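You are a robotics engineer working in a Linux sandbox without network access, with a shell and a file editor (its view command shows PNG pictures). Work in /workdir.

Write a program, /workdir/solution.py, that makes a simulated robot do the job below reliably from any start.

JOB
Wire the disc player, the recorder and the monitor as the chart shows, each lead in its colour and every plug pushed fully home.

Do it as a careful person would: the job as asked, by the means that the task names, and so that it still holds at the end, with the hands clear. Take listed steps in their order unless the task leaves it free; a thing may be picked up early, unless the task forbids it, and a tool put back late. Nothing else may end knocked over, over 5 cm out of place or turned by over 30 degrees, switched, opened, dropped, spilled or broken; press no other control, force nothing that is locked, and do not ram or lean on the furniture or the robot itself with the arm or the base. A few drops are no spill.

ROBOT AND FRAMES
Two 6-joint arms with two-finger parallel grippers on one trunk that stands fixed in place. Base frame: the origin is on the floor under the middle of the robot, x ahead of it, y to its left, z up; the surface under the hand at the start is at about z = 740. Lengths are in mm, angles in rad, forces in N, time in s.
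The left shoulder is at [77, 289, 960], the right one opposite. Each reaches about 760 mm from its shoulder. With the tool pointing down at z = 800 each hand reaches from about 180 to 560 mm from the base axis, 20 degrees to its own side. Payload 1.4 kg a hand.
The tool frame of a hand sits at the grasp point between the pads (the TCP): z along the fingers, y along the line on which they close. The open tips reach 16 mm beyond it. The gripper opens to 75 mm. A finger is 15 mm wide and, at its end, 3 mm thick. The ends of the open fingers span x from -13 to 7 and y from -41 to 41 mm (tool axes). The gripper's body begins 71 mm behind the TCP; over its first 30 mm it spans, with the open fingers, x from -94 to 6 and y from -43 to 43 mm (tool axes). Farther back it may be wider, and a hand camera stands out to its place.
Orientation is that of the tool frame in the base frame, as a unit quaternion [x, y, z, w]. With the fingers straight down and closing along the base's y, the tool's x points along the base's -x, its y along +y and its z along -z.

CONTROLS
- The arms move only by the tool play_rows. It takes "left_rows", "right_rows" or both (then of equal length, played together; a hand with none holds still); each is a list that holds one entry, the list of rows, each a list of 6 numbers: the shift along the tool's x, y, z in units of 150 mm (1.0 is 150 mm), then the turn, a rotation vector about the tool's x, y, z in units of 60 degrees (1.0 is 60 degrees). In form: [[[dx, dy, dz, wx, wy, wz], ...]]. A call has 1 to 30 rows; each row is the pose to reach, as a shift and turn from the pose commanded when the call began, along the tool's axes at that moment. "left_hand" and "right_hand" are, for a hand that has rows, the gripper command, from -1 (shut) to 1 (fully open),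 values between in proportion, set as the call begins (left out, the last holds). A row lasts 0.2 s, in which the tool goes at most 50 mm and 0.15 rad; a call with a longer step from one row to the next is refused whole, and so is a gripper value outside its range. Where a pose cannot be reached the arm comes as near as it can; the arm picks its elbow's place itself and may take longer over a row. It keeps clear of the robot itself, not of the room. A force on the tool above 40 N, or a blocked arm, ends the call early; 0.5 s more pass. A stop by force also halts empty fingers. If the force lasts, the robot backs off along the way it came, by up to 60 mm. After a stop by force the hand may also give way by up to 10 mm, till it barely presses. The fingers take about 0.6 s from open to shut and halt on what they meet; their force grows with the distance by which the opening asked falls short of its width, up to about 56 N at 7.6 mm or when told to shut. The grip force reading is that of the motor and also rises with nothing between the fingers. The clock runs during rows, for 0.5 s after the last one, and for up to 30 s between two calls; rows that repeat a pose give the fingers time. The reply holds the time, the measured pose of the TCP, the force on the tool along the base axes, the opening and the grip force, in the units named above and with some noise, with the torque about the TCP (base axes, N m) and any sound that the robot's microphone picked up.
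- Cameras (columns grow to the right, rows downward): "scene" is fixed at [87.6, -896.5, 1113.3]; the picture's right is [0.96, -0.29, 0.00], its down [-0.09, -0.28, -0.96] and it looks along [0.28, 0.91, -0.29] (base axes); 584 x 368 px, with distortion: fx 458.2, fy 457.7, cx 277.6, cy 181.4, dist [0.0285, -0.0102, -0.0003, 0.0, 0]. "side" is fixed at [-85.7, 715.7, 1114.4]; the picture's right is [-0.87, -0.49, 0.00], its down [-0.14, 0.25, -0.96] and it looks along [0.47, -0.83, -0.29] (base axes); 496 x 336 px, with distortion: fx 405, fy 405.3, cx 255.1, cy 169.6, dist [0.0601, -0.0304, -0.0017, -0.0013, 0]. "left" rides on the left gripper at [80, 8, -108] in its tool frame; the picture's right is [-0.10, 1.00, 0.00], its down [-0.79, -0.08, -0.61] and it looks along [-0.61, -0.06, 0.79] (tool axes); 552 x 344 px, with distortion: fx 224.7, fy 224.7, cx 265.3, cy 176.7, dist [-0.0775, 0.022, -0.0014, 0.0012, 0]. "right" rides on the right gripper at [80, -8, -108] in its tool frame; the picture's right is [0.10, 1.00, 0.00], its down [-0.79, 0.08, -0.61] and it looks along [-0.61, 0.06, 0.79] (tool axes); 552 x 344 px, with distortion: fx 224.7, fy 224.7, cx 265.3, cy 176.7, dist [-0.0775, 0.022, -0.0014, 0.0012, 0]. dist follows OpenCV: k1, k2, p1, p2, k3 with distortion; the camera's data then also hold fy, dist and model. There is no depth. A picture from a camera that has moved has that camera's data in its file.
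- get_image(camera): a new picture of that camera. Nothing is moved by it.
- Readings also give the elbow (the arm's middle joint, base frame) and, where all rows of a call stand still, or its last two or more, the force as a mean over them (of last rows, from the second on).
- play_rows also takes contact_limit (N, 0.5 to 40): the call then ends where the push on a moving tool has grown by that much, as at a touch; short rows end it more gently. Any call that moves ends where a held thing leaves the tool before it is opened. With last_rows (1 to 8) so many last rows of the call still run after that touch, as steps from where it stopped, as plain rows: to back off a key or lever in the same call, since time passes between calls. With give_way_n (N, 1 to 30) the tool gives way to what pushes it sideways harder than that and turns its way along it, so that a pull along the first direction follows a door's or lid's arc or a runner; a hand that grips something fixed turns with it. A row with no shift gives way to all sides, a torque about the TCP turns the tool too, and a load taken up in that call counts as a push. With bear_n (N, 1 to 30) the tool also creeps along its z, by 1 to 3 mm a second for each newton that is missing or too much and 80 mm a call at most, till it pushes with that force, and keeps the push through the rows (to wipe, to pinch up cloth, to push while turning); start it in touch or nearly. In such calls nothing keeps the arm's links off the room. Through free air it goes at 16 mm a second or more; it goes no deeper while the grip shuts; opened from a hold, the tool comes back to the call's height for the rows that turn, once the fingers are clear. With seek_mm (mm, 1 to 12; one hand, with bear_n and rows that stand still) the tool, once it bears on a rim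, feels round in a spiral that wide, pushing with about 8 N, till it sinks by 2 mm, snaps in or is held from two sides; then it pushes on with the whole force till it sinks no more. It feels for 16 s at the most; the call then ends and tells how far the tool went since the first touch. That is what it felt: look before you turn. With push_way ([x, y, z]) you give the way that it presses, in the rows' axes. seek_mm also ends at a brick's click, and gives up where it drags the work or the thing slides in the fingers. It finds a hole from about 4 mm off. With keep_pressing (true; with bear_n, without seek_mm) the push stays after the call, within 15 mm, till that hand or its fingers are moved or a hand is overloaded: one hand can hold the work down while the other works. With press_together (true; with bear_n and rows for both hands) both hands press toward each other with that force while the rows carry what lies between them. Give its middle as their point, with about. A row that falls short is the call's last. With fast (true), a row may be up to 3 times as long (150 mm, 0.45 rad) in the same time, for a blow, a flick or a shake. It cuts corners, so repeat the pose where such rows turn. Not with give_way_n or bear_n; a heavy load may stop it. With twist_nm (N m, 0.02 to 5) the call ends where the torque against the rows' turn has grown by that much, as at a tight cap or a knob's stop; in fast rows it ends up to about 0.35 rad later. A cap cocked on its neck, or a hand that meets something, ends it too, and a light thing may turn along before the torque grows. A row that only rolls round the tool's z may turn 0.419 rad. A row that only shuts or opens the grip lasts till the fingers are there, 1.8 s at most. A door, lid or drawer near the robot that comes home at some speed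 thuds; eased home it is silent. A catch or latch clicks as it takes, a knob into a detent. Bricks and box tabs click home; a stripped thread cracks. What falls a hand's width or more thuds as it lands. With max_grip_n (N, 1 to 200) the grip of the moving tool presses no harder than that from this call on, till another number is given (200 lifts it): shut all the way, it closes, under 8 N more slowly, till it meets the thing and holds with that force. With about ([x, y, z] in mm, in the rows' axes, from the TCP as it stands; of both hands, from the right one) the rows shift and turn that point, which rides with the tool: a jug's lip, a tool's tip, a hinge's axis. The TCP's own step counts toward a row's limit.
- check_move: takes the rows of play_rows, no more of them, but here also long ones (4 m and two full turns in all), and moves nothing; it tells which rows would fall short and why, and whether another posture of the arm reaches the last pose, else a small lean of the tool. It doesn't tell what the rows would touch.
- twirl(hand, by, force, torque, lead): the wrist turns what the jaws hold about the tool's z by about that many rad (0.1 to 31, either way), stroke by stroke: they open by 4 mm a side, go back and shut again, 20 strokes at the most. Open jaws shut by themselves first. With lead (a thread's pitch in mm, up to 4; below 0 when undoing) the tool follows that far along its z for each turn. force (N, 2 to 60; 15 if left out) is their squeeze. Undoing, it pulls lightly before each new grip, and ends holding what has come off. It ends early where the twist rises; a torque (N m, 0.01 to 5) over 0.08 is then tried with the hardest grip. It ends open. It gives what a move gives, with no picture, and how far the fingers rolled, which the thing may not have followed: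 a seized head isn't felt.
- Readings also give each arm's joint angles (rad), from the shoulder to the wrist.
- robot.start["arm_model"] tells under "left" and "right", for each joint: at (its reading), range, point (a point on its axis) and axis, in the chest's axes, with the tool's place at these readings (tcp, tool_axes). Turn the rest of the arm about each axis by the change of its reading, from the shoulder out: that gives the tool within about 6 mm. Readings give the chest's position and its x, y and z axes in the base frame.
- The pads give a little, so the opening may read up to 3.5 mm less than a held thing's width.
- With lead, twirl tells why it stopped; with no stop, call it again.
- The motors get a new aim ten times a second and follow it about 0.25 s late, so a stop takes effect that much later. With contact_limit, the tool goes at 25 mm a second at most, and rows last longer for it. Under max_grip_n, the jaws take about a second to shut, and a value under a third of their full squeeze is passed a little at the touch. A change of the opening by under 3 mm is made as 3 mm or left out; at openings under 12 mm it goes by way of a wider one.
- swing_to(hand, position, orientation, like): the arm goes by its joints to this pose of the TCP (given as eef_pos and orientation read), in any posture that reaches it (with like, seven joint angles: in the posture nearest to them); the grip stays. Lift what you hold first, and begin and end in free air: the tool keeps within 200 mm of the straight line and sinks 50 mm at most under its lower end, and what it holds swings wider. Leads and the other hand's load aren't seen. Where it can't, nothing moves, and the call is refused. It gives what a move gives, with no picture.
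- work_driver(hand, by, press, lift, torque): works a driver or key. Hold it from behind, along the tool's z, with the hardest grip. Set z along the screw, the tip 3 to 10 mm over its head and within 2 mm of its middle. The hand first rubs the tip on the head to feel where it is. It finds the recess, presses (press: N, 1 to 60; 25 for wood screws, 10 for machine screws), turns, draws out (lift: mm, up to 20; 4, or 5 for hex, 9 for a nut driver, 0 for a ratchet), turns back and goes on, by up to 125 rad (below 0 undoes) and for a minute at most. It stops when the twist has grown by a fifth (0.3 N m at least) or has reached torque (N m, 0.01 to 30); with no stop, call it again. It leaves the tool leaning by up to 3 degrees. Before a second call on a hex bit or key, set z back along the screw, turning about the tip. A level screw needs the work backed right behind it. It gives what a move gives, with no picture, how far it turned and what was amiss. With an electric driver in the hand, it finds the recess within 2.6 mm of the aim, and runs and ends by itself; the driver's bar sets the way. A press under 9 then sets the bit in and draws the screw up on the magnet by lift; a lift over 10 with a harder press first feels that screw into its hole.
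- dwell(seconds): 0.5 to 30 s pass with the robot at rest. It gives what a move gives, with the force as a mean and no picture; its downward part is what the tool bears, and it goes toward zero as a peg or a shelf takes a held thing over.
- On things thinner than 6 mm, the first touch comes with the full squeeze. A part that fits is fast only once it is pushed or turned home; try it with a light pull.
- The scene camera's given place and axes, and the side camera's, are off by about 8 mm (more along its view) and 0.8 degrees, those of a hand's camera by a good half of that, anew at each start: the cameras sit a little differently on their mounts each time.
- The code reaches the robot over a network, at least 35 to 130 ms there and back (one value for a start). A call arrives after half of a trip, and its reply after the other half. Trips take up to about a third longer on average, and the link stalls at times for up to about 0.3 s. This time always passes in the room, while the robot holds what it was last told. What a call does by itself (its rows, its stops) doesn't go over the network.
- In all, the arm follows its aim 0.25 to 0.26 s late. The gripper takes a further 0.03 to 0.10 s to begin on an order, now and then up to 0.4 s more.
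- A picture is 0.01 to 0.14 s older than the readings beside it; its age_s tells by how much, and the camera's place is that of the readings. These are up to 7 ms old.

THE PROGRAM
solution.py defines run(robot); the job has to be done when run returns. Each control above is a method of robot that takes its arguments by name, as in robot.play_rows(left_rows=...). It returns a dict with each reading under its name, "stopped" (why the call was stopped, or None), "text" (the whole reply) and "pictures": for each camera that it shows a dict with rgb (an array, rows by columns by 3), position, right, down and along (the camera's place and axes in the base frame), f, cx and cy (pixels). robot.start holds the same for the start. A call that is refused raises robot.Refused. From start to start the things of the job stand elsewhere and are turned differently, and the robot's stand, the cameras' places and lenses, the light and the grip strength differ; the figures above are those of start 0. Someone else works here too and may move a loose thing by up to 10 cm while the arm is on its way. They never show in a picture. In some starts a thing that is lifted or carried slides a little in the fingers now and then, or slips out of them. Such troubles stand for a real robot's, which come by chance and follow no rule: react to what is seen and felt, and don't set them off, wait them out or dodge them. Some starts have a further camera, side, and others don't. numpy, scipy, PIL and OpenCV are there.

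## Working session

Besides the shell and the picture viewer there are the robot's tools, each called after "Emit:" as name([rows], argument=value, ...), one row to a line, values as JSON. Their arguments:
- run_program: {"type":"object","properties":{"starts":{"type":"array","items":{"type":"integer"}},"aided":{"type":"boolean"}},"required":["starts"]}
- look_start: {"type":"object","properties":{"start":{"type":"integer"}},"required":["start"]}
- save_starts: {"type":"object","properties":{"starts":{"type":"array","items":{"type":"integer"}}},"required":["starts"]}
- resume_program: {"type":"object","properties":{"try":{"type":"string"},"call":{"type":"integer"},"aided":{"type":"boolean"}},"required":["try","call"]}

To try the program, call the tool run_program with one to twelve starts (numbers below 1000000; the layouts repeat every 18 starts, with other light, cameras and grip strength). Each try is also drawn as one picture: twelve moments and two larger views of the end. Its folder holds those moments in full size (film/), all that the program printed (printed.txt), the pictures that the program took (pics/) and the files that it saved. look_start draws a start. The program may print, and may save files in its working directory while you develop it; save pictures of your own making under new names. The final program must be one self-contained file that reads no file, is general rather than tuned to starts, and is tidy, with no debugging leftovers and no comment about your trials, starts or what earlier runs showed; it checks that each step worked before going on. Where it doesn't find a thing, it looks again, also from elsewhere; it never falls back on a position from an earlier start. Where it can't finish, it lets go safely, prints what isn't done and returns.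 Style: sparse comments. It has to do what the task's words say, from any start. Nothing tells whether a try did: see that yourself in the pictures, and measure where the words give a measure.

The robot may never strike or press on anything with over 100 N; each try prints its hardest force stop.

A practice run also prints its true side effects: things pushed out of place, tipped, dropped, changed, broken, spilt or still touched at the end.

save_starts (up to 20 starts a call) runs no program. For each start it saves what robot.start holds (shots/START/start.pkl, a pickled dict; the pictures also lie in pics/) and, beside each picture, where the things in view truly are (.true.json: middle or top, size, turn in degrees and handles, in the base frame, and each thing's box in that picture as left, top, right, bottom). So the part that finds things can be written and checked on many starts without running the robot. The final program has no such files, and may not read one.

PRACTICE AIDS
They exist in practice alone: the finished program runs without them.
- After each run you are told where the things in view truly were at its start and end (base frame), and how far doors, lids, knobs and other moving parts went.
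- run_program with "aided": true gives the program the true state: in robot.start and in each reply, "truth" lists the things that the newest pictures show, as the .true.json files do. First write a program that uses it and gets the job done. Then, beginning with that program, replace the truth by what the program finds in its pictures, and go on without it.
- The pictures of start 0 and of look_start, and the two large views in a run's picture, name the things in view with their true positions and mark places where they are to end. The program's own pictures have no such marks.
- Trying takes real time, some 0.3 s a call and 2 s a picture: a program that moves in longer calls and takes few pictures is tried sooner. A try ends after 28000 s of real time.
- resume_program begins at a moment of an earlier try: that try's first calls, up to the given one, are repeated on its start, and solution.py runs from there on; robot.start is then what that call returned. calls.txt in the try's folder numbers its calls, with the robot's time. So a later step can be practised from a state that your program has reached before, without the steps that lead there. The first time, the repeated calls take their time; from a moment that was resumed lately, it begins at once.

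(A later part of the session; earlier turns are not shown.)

```bash
cd /workdir; ls; ls w; cat w/core.py
```

```text
pics
runs
shots
solution.py
start0
w
__pycache__
a.png
b.png
ba0.pkl
ba0.py
ba1.py
ba2.pkl
ba2.py
c.png
cam.py
core.py
det.pkl
dev.py
ex.py
fing0.py
fing1.py
job.py
kfit.py
kin.py
left_mean.png
lib.py
mont.py
mounts.pkl
ortho.py
panel.py
plugs.py
rect0.py
right_mean.png
show.py
stiff.py
t1.py
t10.py
t2.py
t3.py
t4.py
t5.py
t6.py
t7.py
t8.py
t9.py
top.py
import itertools

import cv2
import numpy as np
from scipy.optimize import least_squares
from scipy.spatial.transform import Rotation

UP = np.array([0., 0., 1.])
JOINTS = [0, 1, 3, 4, 5, 6]


# ---------------------------------------------------------------- geometry

def turn(w):
    return cv2.Rodrigues(np.asarray(w, float))[0]


def turn_of(R):
    return Rotation.from_matrix(R).as_rotvec()


def unit(v):
    return v / np.linalg.norm(v, axis=-1, keepdims=True)


def ahead(yaw):
    return np.array([np.cos(yaw), np.sin(yaw), 0.])


def tool_axes(yaw, pitch):
    """Fingers down, swung by pitch toward the heading yaw."""
    return turn([0, 0, yaw]) @ turn([0, -pitch, 0]) @ np.diag([-1., 1., -1.])


class View:
    """A picture with its lens, the camera's pose and the mask of what the fingers leave free."""

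    def __init__(self, pic):
        self.rgb = pic['rgb'].astype(np.float32)
        self.f = np.array([pic['f'], pic.get('fy', pic['f'])])
        self.c = np.array([pic['cx'], pic['cy']])
        self.dist = np.array(pic.get('dist', np.zeros(5)), float)
        self.p = np.array(pic['position'], float)
        self.R = Rotation.from_matrix(np.array([pic['right'], pic['down'], pic['along']]).T).as_matrix()
        self.free = np.ones(self.rgb.shape[:2], np.float32)

    def pixels(self, X, pose=None):
        p, R = pose or (self.p, self.R)
        X = (X - p) @ R
        depth = np.maximum(X[..., 2], .4 * np.hypot(X[..., 0], X[..., 1]) + 1e-6)
        x, y = X[..., 0] / depth, X[..., 1] / depth
        k1, k2, p1, p2, k3 = self.dist
        r2 = x * x + y * y
        d = 1 + r2 * (k1 + r2 * (k2 + r2 * k3))
        return np.stack([x * d + 2 * p1 * x * y + p2 * (r2 + 2 * x * x),
                         y * d + 2 * p2 * x * y + p1 * (r2 + 2 * y * y)], -1) * self.f + self.c

    def sample(self, X, image=None):
        at = self.pixels(X).astype(np.float32)
        return (cv2.remap(self.rgb if image is None else image, at, None, cv2.INTER_LINEAR),
                cv2.remap(self.free, at, None, cv2.INTER_LINEAR))


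# ---------------------------------------------------------------- the front panels

INK = {'yellow': (205, 165, 35), 'white': (205, 205, 205), 'red': (185, 40, 35), 'black': (115, 130, 142)}
WORD_WIDTH = {'VIDEO': 24.5, 'AUDIO': 25.5, 'LEFT': 19.5, 'RIGHT': 24.5, 'ANT': 16.3, 'IN': 7.6, 'OUT': 16.5}
SOCKET_HEIGHT = 45.
DOTS = 2.


class Panel:
    """A drawing of a front panel: u runs right and v up from its first socket, in mm."""

    def __init__(self, name, face, ink, span, title, vent, sockets):
        self.name, self.span, self.sockets = name, span, sockets
        self.corner = np.array([span[0] - 10, 50])
        s = 8
        image = np.empty((100 * s, (span[1] - span[0] + 20) * s, 3), np.float32)
        image[:] = face

        def at(u, v):
            return int((u - self.corner[0]) * s), int((self.corner[1] - v) * s)

        def write(text, u, v, width, height):
            m = np.zeros((160, 110 * len(text)), np.uint8)
            cv2.putText(m, text, (10, 120), cv2.FONT_HERSHEY_SIMPLEX, 4, 255, 17)
            x, y, w, h = cv2.boundingRect(m)
            m = cv2.resize(m[y:y + h, x:x + w], (int(width * s), int(height * s)), interpolation=cv2.INTER_AREA)
            x, y = at(u - width / 2, v + height / 2)
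            part = image[y:y + m.shape[0], x:x + m.shape[1]]
            part += m[..., None] / 255 * (ink - part)

        self.marks = []
        for label, (u, colour) in sockets.items():
            hole = 3.1 if colour == 'black' else 2.1
            for r, shade in ((9, INK[colour]), (5, face), (hole + .8, (100, 102, 105)), (hole, (25, 25, 28))):
                cv2.circle(image, at(u, 0), int(r * s), shade, -1)
            for word, v in zip(label.split(), (22.5, 13.9)):
                write(word, u, v, WORD_WIDTH[word], 5.6)
            self.marks += [(u, 0, 11, 10.5), (u, 18, 14, 8)]
        u, v, width = title
        write(name, u, v, width, 7.4)
        self.marks += [(u + k * width / 4, v, width / 4 + 2, 6) for k in (-1, 1)]
        if vent:
            for u in vent[0] + 6 * np.arange(12) - 33:
                cv2.rectangle(image, at(u - 1.2, vent[1] + 7), at(u + 1.2, vent[1] - 7), (30, 30, 30), -1)
            self.marks += [(vent[0] + k * 27, vent[1], 13, 9) for k in (-1, 1)]
        self.image = cv2.resize(image, None, fx=DOTS / s, fy=DOTS / s, interpolation=cv2.INTER_AREA)

    def cut(self, mark, blur):
        """The drawing around a mark, and the (u, v) of its first pixel."""
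        u, v, a, b = mark
        x, y = int((u - a - self.corner[0]) * DOTS), int((self.corner[1] - v - b) * DOTS)
        part = self.image[y - 6:y + int(2 * b * DOTS) + 6, x - 6:x + int(2 * a * DOTS) + 6]
        part = cv2.GaussianBlur(part, (0, 0), blur[0] * DOTS, sigmaY=blur[1] * DOTS)[6:-6, 6:-6]
        return part, self.corner + np.array([x + .5, -y - .5]) / DOTS


PANELS = [
    Panel('DISC PLAYER', (130, 134, 140), (35, 35, 38), (-120, 114), (-79.6, -28.4, 74), (73.7, -28.7),
          {'VIDEO OUT': (0, 'yellow'), 'LEFT OUT': (40, 'white'), 'RIGHT OUT': (80, 'red')}),
    Panel('RECORDER', (32, 38, 48), (190, 190, 190), (-33, 333), (4.4, -26.6, 55), None,
          {'VIDEO IN': (0, 'yellow'), 'LEFT IN': (40, 'white'), 'RIGHT IN': (80, 'red'), 'ANT IN': (145, 'black'),
           'VIDEO OUT': (210, 'yellow'), 'AUDIO OUT': (250, 'white'), 'ANT OUT': (295, 'black')}),
    Panel('MONITOR', (175, 165, 140), (40, 38, 35), (-23, 187), (5.6, -28.3, 47), (150.4, -28.2),
          {'ANT IN': (0, 'black'), 'VIDEO IN': (41, 'yellow'), 'AUDIO IN': (80.5, 'white'),
           'VIDEO OUT': (136.5, 'yellow')}),
]


def on_panel(place, u, v):
    x, y, yaw, z = place
    u, v = np.broadcast_arrays(u, v)
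    return np.stack([x + u * np.sin(yaw), y - u * np.cos(yaw), z + v], -1)


def likeness(image, free, pattern, least=.55):
    """Normalised colour correlation over the free pixels only."""
    def corr(a, b):
        return cv2.matchTemplate(np.ascontiguousarray(a), np.ascontiguousarray(b), cv2.TM_CCORR)

    one = np.ones(pattern.shape[:2], np.float32)
    n = np.maximum(corr(free, one), 1e-3)
    image, pattern = image - image.mean((0, 1)), pattern - pattern.mean((0, 1))
    seen = image * free[..., None]
    both, a, b = corr(seen, pattern), corr((seen * image).sum(2), one), corr(free, (pattern ** 2).sum(2))
    for k in range(3):
        sa, sb = corr(seen[..., k], one), corr(free, pattern[..., k])
        both, a, b = both - sa * sb / n, a - sa * sa / n, b - sb * sb / n
    return np.where(n > least * one.size, both / np.sqrt(np.maximum(a, n) * np.maximum(b, n)), -1)


def match_marks(view, d, place, margin):
    """Rings and print of panel d, found near where place puts them: (d, u, v, pixel, score)."""
    found, m = [], int(margin * DOTS)
    for mark in PANELS[d].marks:
        u, v = mark[:2]
        px = view.pixels(on_panel(place, u + np.array([0, 1, 0]), v + np.array([0, 0, 1])))
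        scale = np.linalg.norm(px[1:] - px[0], axis=1)
        if scale.min() < .3 or (px[0] < 0).any() or (px[0] > view.free.shape[::-1]).any():
            continue
        pattern, first = PANELS[d].cut(mark, .7 / scale)
        h, w = pattern.shape[:2]
        image, free = view.sample(on_panel(place, *np.meshgrid(first[0] + np.arange(-m, w + m) / DOTS,
                                                               first[1] - np.arange(-m, h + m) / DOTS)))
        if free.mean() < .2:
            continue
        score = likeness(image, free, pattern)
        j, i = np.unravel_index(score.argmax(), score.shape)
        if not (0 < min(i, j) and max(i, j) < 2 * m) or score[j, i] < .7 or score[j - 1:j + 2, i - 1:i + 2].min() < 0:
            continue
        di, dj = ((a - c) / 2 / min(a - 2 * b + c, -1e-9) for a, b, c in (score[j, i - 1:i + 2], score[j - 1:j + 2, i]))
        pixel = view.pixels(on_panel(place, u + (i + di - m) / DOTS, v - (j + dj - m) / DOTS))
        found.append((d, u, v, pixel, score[j, i]))
    return found


def socket_candidates(view, d, z):
    """The best-looking spots for each socket of panel d anywhere in the picture: (score, u, point)."""
    U, V = np.meshgrid(np.arange(-450., 450), np.arange(90., -90, -1))
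    best = {}
    for x in (465, 510, 560, 615):
        k = (x - view.p[0]) / (520 - view.p[0])
        place = (x, view.p[1], 0, view.p[2] + (z - view.p[2]) * k)
        image, free = view.sample(on_panel(place, U, V))
        for u, _ in PANELS[d].sockets.values():
            pattern = cv2.resize(PANELS[d].cut((u, 7.5, 14, 18.5), (1, 1.2))[0], None, fx=1 / DOTS, fy=1 / DOTS)
            score = cv2.matchTemplate(image, pattern, cv2.TM_CCOEFF_NORMED)
            score *= cv2.erode(free, np.ones((15, 15)))[26:26 + score.shape[0], 14:14 + score.shape[1]]
            for _ in range(2):
                j, i = np.unravel_index(score.argmax(), score.shape)
                best.setdefault(u, []).append((score[j, i], u, on_panel(place, U[j, i] + 13.5, V[j, i] - 25.5)))
                score[max(j - 12, 0):j + 12, max(i - 12, 0):i + 12] = 0
    out = []
    for spots in best.values():
        kept = []
        for spot in sorted(spots, key=lambda s: -s[0]):
            if spot[0] > .55 and all(np.linalg.norm(view.pixels(spot[2]) - view.pixels(k[2])) > 6 for k in kept):
                kept.append(spot)
        out += kept[:2]
    return out


# ---------------------------------------------------------------- the fingers in the hand's picture

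# Tool frame, y counted from the pad's face: the outer edge on the camera's side, and the pad's far edge.
FINGER_BACK = np.array([(9, 2.55, 8.8), (9, 6.7, -14.2), (9, 12.2, -27.2), (9, 18.5, -42.2), (9, 22.3, -52.2),
                        (9, 22.6, -59.2)])
FINGER_FRONT = np.array([(-9.5, 0, 7.8), (-17.7, 0, -2.2), (-29.7, .5, -17.2), (-43.4, 1.5, -32.2)])
FINGER_TIP = np.array([9, 1, 12.4])


def finger_points(points, side, width):
    return (points + [0, width / 2, 0]) * [1, side, 1]


def fit_mount(views, mount):
    """The camera's true pose on the hand, from the outline of the fingers in (view, opening) pairs."""
    def pose(x):
        return mount[0] + x[:3], mount[1] @ turn(x[3:] / 100)

    outlines = []
    for view, width in views:
        spots = []
        for side in (-1, 1):
            for line, out in ((FINGER_BACK, side), (FINGER_FRONT, -side))[:1 + (width > 50)]:
                line = finger_points(line, side, width)
                spots += [(a + (b - a) * t, b - a, (0, out, 0)) for a, b in zip(line, line[1:])
                          for t in (.1, .3, .5, .7, .9)]
            spots += [(finger_points(FINGER_TIP, side, width), (0, 1, 0), (0, 0, 1))] * 4
        outlines.append((view, cv2.GaussianBlur(view.rgb, (0, 0), .7).max(2), *map(np.array, zip(*spots))))
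    x = np.zeros(6)
    for reach in (20, 14, 9, 6, 4, 3, 2):
        edges = []
        for view, grey, X, along, out in outlines:
            p = view.pixels(X, pose(x))
            normal = unit(view.pixels(X + unit(along), pose(x)) - p)[:, ::-1] * [1, -1]
            normal *= np.sign(((view.pixels(X + out, pose(x)) - p) * normal).sum(1))[:, None]
            s = np.arange(-reach - 1, reach + 1.01, .25)
            line = cv2.remap(grey, (p[:, None] + normal[:, None] * s[:, None]).astype(np.float32), None, cv2.INTER_LINEAR)
            rise, inside = line[:, 8:] - line[:, :-8], line[:, :-8]
            k = (rise / (inside + 5) / (1 + np.maximum(inside - 60, 0) / 10)).argmax(1)
            rise = rise * (abs(np.arange(rise.shape[1]) - k[:, None]) < 8)
            top = np.maximum(rise - .7 * rise.max(1, keepdims=True), 0) + 1e-9
            edges.append((view, X, normal, p + normal * (top @ s[4:-4] / top.sum(1))[:, None],
                          np.clip(rise.max(1) / 25, 0, 1)))

        def misfit(x):
            r = np.concatenate([((v.pixels(X, pose(x)) - e) * n).sum(1) * w for v, X, n, e, w in edges])
            c = .25 * reach
            return np.r_[np.sign(r) * c * np.sqrt(np.log1p((r / c) ** 2)) / .5, x / [4, 4, 4, .5, .5, .5]]

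        fit = least_squares(misfit, x, method='lm', diff_step=None)
        x = fit.x
    weight = np.concatenate([e[4] for e in edges])
    return pose(x), np.average(abs(fit.fun[:-6]) < 1.2 * weight, weights=weight)


def finger_mask(view, mount, width):
    mask = np.zeros(view.free.shape, np.uint8)

    def fill(points):
        cv2.fillConvexPoly(mask, cv2.convexHull(np.round(view.pixels(points, mount)).astype(np.int32)), 1)

    back = np.vstack([FINGER_TIP, FINGER_BACK, (9, 23, -72)])
    front = np.array([(0, 0, 12.4), (-9, 0, 8.8), (-27, 0, -14.2), (-39, 0, -27.2), (-52, 0, -42.2), (-65, 0, -52.2),
                      (-80, 0, -59.2), (-90, 0, -72)])
    for side in (-1, 1):
        for k in range(len(back) - 1):
            fill(finger_points(np.vstack([back[k:k + 2], back[k:k + 2] * [1, 0, 1], front[k:k + 2]]), side, width))
    fill(np.array([(x, y, z) for x in (9, -90) for y in (-50, 50) for z in (-62, -105)]))
    return 1 - cv2.dilate(mask, np.ones((3, 3))).astype(np.float32)


# ---------------------------------------------------------------- one arm

STIFFNESS = np.array([80., 80, 80, 10, 10, 10])


class Arm:
    """Kinematics and joint-level control of one arm through the rows of play_rows."""

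    def __init__(self, robot, side):
        self.robot, self.side, self.sign = robot, side, 1 if side == 'left' else -1
        start, model = robot.start, robot.start['arm_model'][side]
        chest, axes = np.array(start['chest position']), np.array(start['chest axes']).T
        self.zero, self.limits = np.array(model['at'])[JOINTS], np.array(model['range'])[JOINTS]
        self.points = np.array(model['point'])[JOINTS] @ axes.T + chest
        self.axes = unit(np.array(model['axis'])[JOINTS] @ axes.T)
        self.home = axes @ model['tcp'] + chest, Rotation.from_matrix(axes @ np.array(model['tool_axes']).T).as_matrix()
        self.q, self.play = self.zero.copy(), np.zeros(6)
        self.order = self.q.copy()
        self.lag = np.array([-np.ones(6), np.ones(6)])
        self.mounts, self.mount = [], None
        self.read(start)

    def chain(self, q):
        """The tool's pose, and each joint's point and axis."""
        R, t, points, axes = np.eye(3), np.zeros(3), [], []
        for point, axis, angle in zip(self.points, self.axes, q - self.zero):
            points.append(R @ point + t)
            axes.append(R @ axis)
            R = R @ turn(axis * angle)
            t = points[-1] - R @ point
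        return R @ self.home[0] + t, R @ self.home[1], np.array(points), np.array(axes)

    def jacobian(self, q, point=np.zeros(3)):
        p, R, points, axes = self.chain(q)
        return np.vstack([np.cross(axes, p + R @ point - points).T, axes.T])

    def solve(self, p, R, q, model=None):
        for _ in range(30):
            p1, R1 = (model or self.chain)(q)[:2]
            J = self.jacobian(q) * np.repeat([1, 200], 3)[:, None]
            step = np.linalg.solve(J.T @ J + np.eye(6), J.T @ np.r_[p - p1, 200 * turn_of(R @ R1.T)])
            q = q + step * min(1, .4 / (abs(step).max() + 1e-12))
            if abs(step).max() < 1e-4:
                break
        return q

    def weight(self, q):
        """The rough torque of gravity on each joint, N m."""
        p, R, points, axes = self.chain(q)
        masses = np.array([0, 1.4, 1., .45, .4, .75])
        centres = np.array([points[0], points[1:3].mean(0), points[2:4].mean(0), points[4], points[5],
                            p + R @ [-35, 0, -90]])
        return np.array([axes[j] @ np.cross(masses[j:] @ (centres[j:] - points[j]), -9.81e-3 * UP) for j in range(6)])

    def slack(self, q):
        """How far an order must lead each joint to overcome its friction."""
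        return np.array([.007, .002, .002, .013, .013, .012]) + np.array([0, .0019, .0026, .004, 0, 0]) * abs(self.weight(q))

    def told_mount(self, view, p, R):
        """The camera's pose on the hand as the robot believes it to be."""
        self.mounts.append(np.r_[(view.p - p) @ R, turn_of(R.T @ view.R)])
        mount = np.median(self.mounts, 0)
        return mount[:3], turn(mount[3:])

    def read(self, reply):
        self.reply = reply
        self.width = reply[self.side + '_width']
        self.note(np.array(reply[self.side + '_joint angles'])[JOINTS])

    def note(self, q):
        self.play = np.clip(self.play + (q - self.q) / .0035, -1, 1)
        self.q = q

    def send(self, orders, opening=None, **options):
        """Play joint orders as rows; steps that are too long are split."""
        path = [self.order]
        for q in np.clip(orders, *(self.limits + [.01, -.01]).T):
            (p0, R0), (p1, R1) = self.chain(path[-1])[:2], self.chain(q)[:2]
            n = int(max(np.linalg.norm(p1 - p0) / 44, np.linalg.norm(turn_of(R0.T @ R1)) / .13)) + 1
            path += list(np.linspace(path[-1], q, n + 1)[1:])
        if opening is not None:
            options[self.side + '_hand'] = float(np.clip(opening / 37.55 - 1, -1, 1))
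        for k in range(1, len(path), 30):
            p0, R0 = self.chain(self.order)[:2]
            rows = [np.r_[(p - p0) @ R0 / 150, turn_of(R0.T @ R) * 3 / np.pi].tolist()
                    for p, R, _, _ in map(self.chain, path[k:k + 30])]
            self.read(self.robot.play_rows(**{self.side + '_rows': [rows]}, **options))
            self.order = path[k:k + 30][-1]
            if self.reply['stopped']:
                self.order = self.q.copy()
                return False
        return True

    def lead(self, q, way):
        return np.where(way > 0, self.lag[1], self.lag[0]) * self.slack(q)

    def follow(self, path, opening=None, rest=1, learn=True, **options):
        """Go through joint positions, leading each joint by its friction, which is learnt in free air."""
        lead, way, last, orders = self.order - self.q, np.zeros(6), self.q, []
        for q in path:
            moves = abs(q - last) > 6e-4
            way[moves] = np.sign(q - last)[moves]
            last = np.where(moves, q, last)
            orders.append(q + np.where(way == 0, lead, self.lead(q, way)))
        done = self.send(orders + orders[-1:] * rest, opening, **options)
        if done and learn:
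            felt = (self.order - self.q) / self.slack(self.q)
            for k, s in enumerate((-1, 1)):
                self.lag[k] += .6 * (way == s) * (s * np.clip(s * felt, 0, 2.5) - self.lag[k])
        return done

    def reaches(self, p, R, model=None):
        """The margin, in rad, by which the arm can take this pose."""
        heading = np.arctan2(*(p - self.points[0])[1::-1]) * self.axes[0, 2]
        q = self.solve(p, R, np.array([heading, .6, 1.2, .4, 1.57, 0]), model)
        if np.linalg.norm((model or self.chain)(q)[0] - p) > 1:
            return -1.
        return min((q - self.limits[:, 0] - [0, 0, .45, 0, 0, 0]).min(), (self.limits[:, 1] - q).min())


# ---------------------------------------------------------------- where things truly are

class World:
    """A Kalman filter over the panels' places and the errors of both arms, fed by the hand cameras."""

    # offsets, play, sag, base tilt, mount, and what remains of the camera's pose
    ARM_SPREAD = np.r_[.025, .02, .025, .05, .05, .05, [.003] * 6, .001, .001, .002, .01, .01, .003, .012, .012,
                       [2.5] * 3, [.007] * 3, [.7] * 3, [.004] * 3]

    def __init__(self):
        self.x = np.r_[520, 280, 0, 520, 150, 0, 520, -230, 0, 740 + SOCKET_HEIGHT, np.zeros(64)]
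        self.P = np.diag(np.r_[[60, 300, .2] * 3, 1.5, self.ARM_SPREAD, self.ARM_SPREAD] ** 2)
        self.known = [False] * 3
        self.seen_at = {}

    @property
    def table(self):
        return self.x[9] - SOCKET_HEIGHT

    def place(self, d, x=None):
        x = self.x if x is None else x
        return (*x[3 * d:3 * d + 3], x[9])

    def socket(self, d, label):
        return on_panel(self.place(d), PANELS[d].sockets[label][0], 0.), ahead(self.place(d)[2])

    def clearance(self, X):
        """How far points lie in front of the row of devices."""
        corners = np.array([on_panel(self.place(d), u, 0.) for d in range(3) for u in PANELS[d].span])
        corners = corners[np.argsort(corners[:, 1])]
        beyond = np.maximum(np.maximum(corners[0, 1] - X[..., 1], X[..., 1] - corners[-1, 1]), 0)
        return np.interp(X[..., 1], corners[:, 1], corners[:, 0]) - X[..., 0] + beyond

    @staticmethod
    def part(arm):
        return slice(10, 42) if arm.side == 'left' else slice(42, 74)

    def camera(self, arm, q, x=None, slopes=False):
        e = (self.x if x is None else x)[self.part(arm)]
        weight = arm.weight(q)
        p, R, points, axes = arm.chain(q + e[:6] + e[6:12] * arm.play + e[12:18] * weight)
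        tilt, rest, base = turn([*e[18:20], 0]), turn(e[29:32]), arm.points[0]
        tcp = base + tilt @ (p - base) + e[26:29]
        R = rest @ tilt @ R
        p, Rc = tcp + R @ (arm.mount[0] + e[20:23]), R @ arm.mount[1] @ turn(e[23:26])
        if not slopes:
            return p, Rc

        def about(axes, point):
            return np.vstack([np.cross(axes, p - point).T, axes.T])

        joints, zero = about(axes, points), np.zeros((3, 3))
        return (p, Rc), np.hstack([joints, joints * arm.play, joints * weight, about(np.eye(3)[:2], base),
                                   np.vstack([R, zero]), np.vstack([zero, Rc]), np.vstack([np.eye(3), zero]),
                                   about(np.eye(3), tcp)])

    def tool(self, arm, q=None):
        p, R = self.camera(arm, arm.q if q is None else q)
        R = R @ arm.mount[1].T
        return p - R @ arm.mount[0], R

    def age(self, arm, doubt=1.):
        """Forget the remainder of the last picture as the arm moves on."""
        moved = abs(arm.q - self.seen_at.get(arm.side, arm.q + 1)).max()
        self.seen_at[arm.side] = arm.q
        keep = .85 * np.exp(-moved / .15)
        k = np.arange(74)[self.part(arm)][26:]
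        self.x[k] *= keep
        self.P[k] *= keep
        self.P[:, k] *= keep
        self.P[k, k] += (1 - keep ** 2) * (doubt * self.ARM_SPREAD[26:]) ** 2
        self.P[range(9), range(9)] += np.tile([.1, .1, .0004], 3) ** 2

    def update(self, arm, view, marks, guess=None, noise=.3):
        """The state and covariance that the marks lead to, and which marks agree with it."""
        x = self.x.copy() if guess is None else guess
        d, u, v, seen, score = map(np.array, zip(*marks))
        rows = np.arange(len(d))
        for soft in (30, 10, 4, 2, 1.2, 1):
            pose, slopes = self.camera(arm, arm.q, x, True)
            yaw = x[3 * d + 2]
            X = on_panel((x[3 * d], x[3 * d + 1], yaw, x[9]), u, v)
            px = view.pixels(X, pose)
            G = np.stack([view.pixels(X + e * .01, pose) - px for e in np.eye(3)], -1) * 100
            H = np.zeros((len(d), 2, 74))
            H[rows, :, 3 * d], H[rows, :, 3 * d + 1], H[:, :, 9] = G[..., 0], G[..., 1], G[..., 2]
            H[rows, :, 3 * d + 2] = G[..., 0] * (u * np.cos(yaw))[:, None] + G[..., 1] * (u * np.sin(yaw))[:, None]
            H[:, :, self.part(arm)] = np.concatenate([-G, np.cross(G, (X - pose[0])[:, None])], -1) @ slopes
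            miss = np.linalg.norm(seen - px, axis=1)
            spread = noise * np.where(v == 0, 1, 1.4) * (1 + 5 * np.maximum(.9 - score, 0))
            H = H.reshape(-1, 74)
            S = H @ self.P @ H.T + np.diag(np.repeat(spread ** 2 * (1 + (miss / soft) ** 2) ** 2, 2))
            gain = np.linalg.solve(S, H @ self.P).T
            x = self.x + gain @ ((seen - px).ravel() + H @ (x - self.x))
        P = self.P - gain @ H @ self.P
        return x, (P + P.T) / 2, miss < 1.3

    def track(self, arm, view, panels, x=None, margins=(6,)):
        """Match the panels' marks and fit the state to them, without adopting it."""
        x, P, marks = self.x if x is None else x, self.P, []
        for margin in margins:
            view.p, view.R = self.camera(arm, arm.q, x)
            marks = [m for d in panels for m in match_marks(view, d, self.place(d, x), margin)]
            if len(marks) < 2:
                return self.x, self.P, []
            x, P, good = self.update(arm, view, marks, x.copy())
            marks = list(itertools.compress(marks, good))
        return x, P, marks

    def search(self, arm, view, d):
        """Look for panel d anywhere in the picture."""
        view.p, view.R = self.camera(arm, arm.q)
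        pairs = []
        for a, b in itertools.combinations(socket_candidates(view, d, self.x[9]), 2):
            gap = (a[2] - view.p) / (a[2] - view.p)[0] - (b[2] - view.p) / (b[2] - view.p)[0]
            if a[1] != b[1] and abs(gap[2]) < .35 * abs(gap[1]) and 400 < view.p[0] + (b[1] - a[1]) / gap[1] < 700:
                pairs.append((a[0] + b[0], (b[1] - a[1]) / gap[1],
                              [(d, s[1], 0, view.pixels(s[2]), 1) for s in (a, b)], a))
        best = None
        for _, depth, marks, a in sorted(pairs, key=lambda p: -p[0])[:6]:
            x = self.x.copy()
            spot = view.p + (a[2] - view.p) / (a[2] - view.p)[0] * depth
            x[3 * d:3 * d + 3] = spot[0], spot[1] + a[1], 0
            eye = view.p, view.R
            x = self.update(arm, view, marks, x, 1.)[0]
            x, P, marks = self.track(arm, view, [d], x, (10, 6, 3))
            view.p, view.R = eye
            worth = sum(m[4] > .8 for m in marks)
            if worth >= 6 and (best is None or worth > best[0]):
                best = worth, x, P
        if best:
            _, self.x, self.P = best
            self.known[d] = True

    def loosen(self, d, by):
        """Allow for device d having slid."""
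        k = np.arange(3 * d, 3 * d + 3)
        self.P[k, k] += (by * np.array([1, .5, .003])) ** 2

    def observe(self, arm, view, doubt=1., search=False):
        """Take in a hand picture; afterwards the view has its true pose and the marks that were seen."""
        self.age(arm, doubt)
        view.marks = []
        panels = [d for d in range(3) if self.known[d]]
        k = np.arange(74)[self.part(arm)][:6]
        if search and self.P[k, k].max() > .03 ** 2:
            for d in (1, 0, 2):
                self.search(arm, view, d)
        else:
            x, P, marks = self.track(arm, view, panels, margins=(12, 4) if search or doubt > 1 else (5,))
            if len(marks) >= 2:
                self.x, self.P = x, P
            for d in range(3):
                if search and not self.known[d]:
                    self.search(arm, view, d)
            view.marks = marks
        view.p, view.R = self.camera(arm, arm.q)
```

```bash
cd /workdir; cat w/plugs.py; cat w/dev.py
```

```text
from core import *

# ---------------------------------------------------------------- the plugs

RADIUS, HALF_BODY = 6.5, 13.
TIP = {'yellow': 31., 'white': 31., 'red': 31., 'black': 27.}
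COLOURS = ('yellow', 'white', 'red', 'black')


class Plug:
    def __init__(self, colour, centre, yaw, worth):
        self.colour, self.centre, self.yaw, self.worth = colour, centre, (yaw + np.pi) % (2 * np.pi) - np.pi, worth


def strength(rgb, colour):
    """A channel in which a plug of this colour stands out."""
    r, g, b = np.moveaxis(rgb, -1, 0)
    return {'yellow': (r + g) / 2 - b, 'red': r - (g + b) / 2, 'white': np.minimum(r, b), 'black': -b}[colour]


def rays(view):
    h, w = view.free.shape
    px = np.stack(np.meshgrid(np.arange(w), np.arange(h)), -1).reshape(-1, 1, 2).astype(np.float32)
    K = np.array([[view.f[0], 0, view.c[0]], [0, view.f[1], view.c[1]], [0, 0, 1]])
    xy = cv2.undistortPoints(px, K, view.dist).reshape(h, w, 2)
    return np.dstack([xy, np.ones((h, w))]) @ view.R.T


def colour_maps(view):
    """How much each pixel looks like each colour of lead, judged against the blue of the table."""
    log = np.log(cv2.GaussianBlur(view.rgb, (0, 0), .7) + 8)
    warm = log[..., 0] - log[..., 2]
    below = (rays(view)[..., 2] < -.3) & (view.free > 0)
    if below.sum() < 500:
        below = view.free > 0
    blue = below & (warm < np.percentile(warm[below], 15) + .12)
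    weight = cv2.blur(blue.astype(np.float32), (91, 91))[..., None]
    table = (cv2.blur(log * blue[..., None], (91, 91)) + .02 * np.median(log[blue], 0)) / (weight + .02)
    r, g, b = np.moveaxis(log - table, -1, 0)

    def above(x, level, soft):
        return np.clip((x - level) / soft + .5, 0, 1)

    return {'yellow': above(g - b, .65, .4) * above(g, -.8, .3) * above(g - r, -.75, .2),
            'red': above(r - g, .62, .4),
            'white': above(r - b, .3, .15) * above(b, -.45, .2) * above(r, .12, .25) * above(b - g, -.5, .2),
            'black': above(r - b, .1, .2) * above(-b, .68, .3) * above(-r, .2, .2),
            'table': above(b - r, -.3, .15) * above(b, -.9, .3) * above(-r, -.45, .2)}


def plug_outline(eye, centre, axis):
    """Points on the outline of a plug's body and sleeve, the outward direction at each, and its part (0 side, 1 front, 2 back)."""
    sight = unit(centre - eye)
    n = unit(np.cross(axis, sight))
    m = np.cross(n, axis)
    m *= -np.sign((m @ sight) * (axis @ sight) + 1e-9)
    spots = []
    for side in (n, -n):
        spots += [(axis * s + side * RADIUS, side, 0) for s in (-10, -6, -2, 2, 6, 10)]
        for angle in (.15, .45, .75):
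            out = m * np.cos(angle) + side * np.sin(angle)
            spots.append((axis * HALF_BODY + out * RADIUS, out + axis * .5, 1))
        for angle in (.9, 1.1):
            out = -m * np.cos(angle) + side * np.sin(angle)
            spots.append((-axis * HALF_BODY + out * RADIUS, out - axis * .5, 2))
        spots += [(axis * s + side * (3 + (s + 25) * .11), side, 3) for s in (-24, -22)]
    X, out, part = map(np.array, zip(*spots))
    return centre + X, out, part


def fit_plug(view, colour, pose_of, spread, reaches=(3., 2., 1.2), free=None):
    """Fit pose_of(x) -> (centre, axis) to the plug's outline. Gives x and the share of the outline that fits."""
    channel = cv2.GaussianBlur(strength(view.rgb, colour), (0, 0), .6)
    x = np.zeros(len(spread))
    for reach in reaches:
        centre, axis = pose_of(x)
        X, out, part = plug_outline(view.p, centre, axis)
        p = view.pixels(X)
        normal = unit(view.pixels(X + out) - p)
        scale = view.f[0] / ((centre - view.p) @ view.R[:, 2])
        s = np.arange(-1, 1.01, .04) * (max(reach * scale, 1.5) + 1)
        at = (p[:, None] + normal[:, None] * s[:, None]).astype(np.float32)
        line = cv2.remap(channel, at, None, cv2.INTER_LINEAR)
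        k = max(int(round(1 / (s[1] - s[0]))), 1)
        drop = line[:, :-2 * k] - line[:, 2 * k:]
        best = drop.argmax(1)
        top = np.maximum(drop - .7 * drop.max(1, keepdims=True), 0) * (abs(np.arange(drop.shape[1]) - best[:, None]) <= 2 * k) + 1e-9
        edge = p + normal * (top @ s[k:-k] / top.sum(1))[:, None]
        seen = cv2.remap(view.free if free is None else free, at[:, 25:26], None, cv2.INTER_LINEAR)[:, 0] > .5
        weight = np.clip(drop.max(1) / max(.6 * np.median(drop.max(1)), 8), 0, 1) * seen

        def misfit(x):
            r = ((view.pixels(plug_outline(view.p, *pose_of(x))[0]) - edge) * normal).sum(1) * weight
            c = max(.3 * reach * scale, .5)
            return np.r_[np.sign(r) * c * np.sqrt(np.log1p((r / c) ** 2)) / .4, x / spread]

        fit = least_squares(misfit, x + 1e-3, method='lm', x_scale=spread, max_nfev=60)
        x = fit.x
    r = abs(fit.fun[:len(weight)]) * .4
    good = (weight > .5) & (r < weight * max(.7 * scale, .6))
    view.last = (edge, good, weight, part, fit)
    return x, good.sum() / max(seen.sum(), .7 * len(seen))


def axis_of(yaw, rise=0.):
    return ahead(yaw) * np.cos(rise) + UP * np.sin(rise)


def lying_plugs(view, world, colours, near=None, reach=450., heading=None):
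    """The plugs on the table, within reach of a point and roughly of one heading if these are given."""
    maps, z, found = colour_maps(view), world.table + RADIUS, []
    c = view.p if near is None else near
    X = np.stack(np.broadcast_arrays(*np.meshgrid(c[0] + np.arange(-reach, reach, 1.5),
                                                  c[1] + np.arange(-reach, reach, 1.5)), z), -1)
    room = (world.clearance(X) > 6) & (np.linalg.norm(X - view.p, axis=-1) < 2.4 * (view.p[2] - z))
    inner = np.array([(s, t) for s in (-11, -5, 0, 5, 10) for t in (-4, 0, 4)] + [(-17, 0), (-21, 0), (-25, 0), (-29, 0)] * 2)
    outer = np.array([(s, t) for s in (-8, 0, 8) for t in (-10, 10)] + [(-30, -7), (-30, 7), (27, 0), (30, 0), (33, 0), (36, 0)])
    ring = np.array([ahead(a) * r for a in np.arange(0, 6.2, .3) for r in (22, 32)])
    shifts = np.array([(s, t) for s in (-9, -6, -3, 0, 3, 6, 9) for t in (-2, 0, 2)])
    yaws = np.radians(np.arange(-180, 180, 7.5)) if heading is None else heading + np.radians(np.arange(-35, 36, 5))
    A = np.array([[ahead(y), ahead(y + np.pi / 2)] for y in yaws])
    for colour in colours:
        seen = maps[colour].astype(np.float32) * view.free
        mass = cv2.GaussianBlur(view.sample(X, seen)[0] * room, (0, 0), 3.5)
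        peaks = np.argwhere((mass == cv2.dilate(mass, np.ones((5, 5)))) & (mass > .45))
        tries = []
        for j, i in sorted(peaks, key=lambda k: -mass[tuple(k)])[:40]:
            table, free = view.sample(X[j, i] + ring[None], maps['table'].astype(np.float32))
            if (table * free).sum() < .4 * free.sum():
                continue
            centres = X[j, i] + shifts @ A
            inside, outside = (view.sample((centres[:, :, None] + (k @ A)[:, None]).reshape(-1, len(k), 3), seen)[0].mean(1)
                               for k in (inner, outer))
            k = (inside - outside).argmax()
            tries.append(((inside - outside)[k], centres.reshape(-1, 3)[k], yaws[k // len(shifts)]))
        kept = []
        for score, centre, yaw in sorted(tries, key=lambda t: -t[0]):
            if score < .55 or any(np.linalg.norm(centre - k.centre) < 12 for k in kept):
                continue
            x, quality = fit_plug(view, colour, lambda x: (centre + [x[0], x[1], 0], axis_of(yaw + x[2])),
                                  np.array([5, 5, .2]))
            if quality > .5:
                centre, yaw = centre + [x[0], x[1], 0], yaw + x[2]
            if all(np.linalg.norm(centre - k.centre) > 11 for k in kept):
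                steep = (view.p[2] - z) / np.linalg.norm(centre - view.p)
                kept.append(Plug(colour, centre, yaw, quality * score ** 3 * steep))
        found += kept
    return found
import sys,time,pickle,traceback,builtins
sys.path.insert(0,'/workdir/w')
import job
from job import *
np.set_printoptions(precision=1,suppress=True,linewidth=200)
rad=np.radians
Plug.__repr__=lambda p:'<%s %.0f %.0f %.0f° w%.2f>'%(p.colour,p.centre[0],p.centre[1],np.degrees(p.yaw),p.worth)
_dbg=[]
def dbg(*a):
    if not _dbg: _dbg.append(open('dbg.txt','w'))
    _dbg[0].write(' '.join(str(x) for x in a)+'\n');_dbg[0].flush()
class Counted:
    def __init__(s,r,n=0): s.r=r;s.n=n;s.start=r.start;s.Refused=r.Refused;s.truth=None;s.moves=[]
    def __getattr__(s,k):
        f=getattr(s.r,k)
        def g(**kw):
            s.n+=1;r=f(**kw)
            if k=='get_image': s.last=r
            extra=[l for l in r.get('text','').split('\n') if not l.startswith(('left','right','time','chest','stops so far')) and k!='get_image']
            if extra or r.get('stopped'): dbg('   TEXT',s.n,r.get('stopped'),extra)
            return r
        return g
class Dev(Job):
    def __init__(s,robot):
        s.log=[];s.moves=[];s.t0=time.time();Job.__init__(s,Counted(robot))
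    def note(s,*w): dbg('[%d #%d]'%(s.robot.n,len(s.log)-1),*w)
    def look(s,a,world=None,**kw):
        w=world or s.world;b=w.camera(a,a.q);v=Job.look(s,a,world,**kw);r=s.robot.last;f=sys._getframe(1).f_code.co_name
        pic=dict(r['pictures'][a.side]);pic['rgb']=cv2.imencode('.png',pic['rgb'])[1]
        jump=v.p+140*v.R[:,2]-b[0]-140*b[1][:,2]
        s.log.append(dict(side=a.side,tag=f,pic=pic,q=a.q,order=a.order,play=a.play,width=a.width,pose=(v.p,v.R),mount=a.mount,x=w.x.copy(),truth=r.get('truth'),tool=w.tool(a),n=s.robot.n,marks=len(v.marks),jump=jump,force=a.reply[a.side+'_wrist_force'],lead=getattr(s,'now',None)))
        if np.linalg.norm(jump)>8 or len(v.marks)<3: s.note('   look',f,a.side,len(v.marks),'jump',jump)
        return v
    def move(s,a,poses,*x,**kw):
        q0=a.q;ok=Job.move(s,a,poses,*x,**kw);p,R=s.world.tool(a)
        s.moves.append(dict(side=a.side,q0=q0,q=a.q,order=a.order,target=s.joints(a,*poses[-1]),lag=a.lag.copy(),err=p-poses[-1][0],kw=kw,tag=sys._getframe(1).f_code.co_name,slack=a.slack(a.q)))
        if np.linalg.norm(p-poses[-1][0])>7: s.note('   move',a.side,poses[-1][0],'err',p-poses[-1][0])
        return ok
    def wire(s,lead):
        s.now=lead.colour;s.snap('lead%d'%s.leads.index(lead));s.note('==== lead',lead.colour,lead.sockets,'t %.0f'%(time.time()-s.t0));return Job.wire(s,lead)
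    def snap(s,name):
        dbg('SNAP',name,'call',s.robot.n)
        for a in s.arms: a.robot=None
        pickle.dump({**{k:v for k,v in s.__dict__.items() if k not in('robot','log','moves')},'n':s.robot.n},open('snap_%s.pkl'%name,'wb'))
        for a in s.arms: a.robot=s.robot
    def save(s):
        pickle.dump(s.log,open('log.pkl','wb'));pickle.dump(s.moves,open('moves.pkl','wb'));dbg('END t %.0f calls %d'%(time.time()-s.t0,s.robot.n))
def resume(robot,run,name,cls=Dev):
    st=pickle.load(open('/workdir/runs/%s/snap_%s.pkl'%(run,name),'rb'))
    c=cls.__new__(cls);c.__dict__.update(st);c.robot=Counted(robot,st['n']);c.log=[];c.moves=[];c.t0=time.time()
    for a in c.arms: a.robot=c.robot
    return c
```

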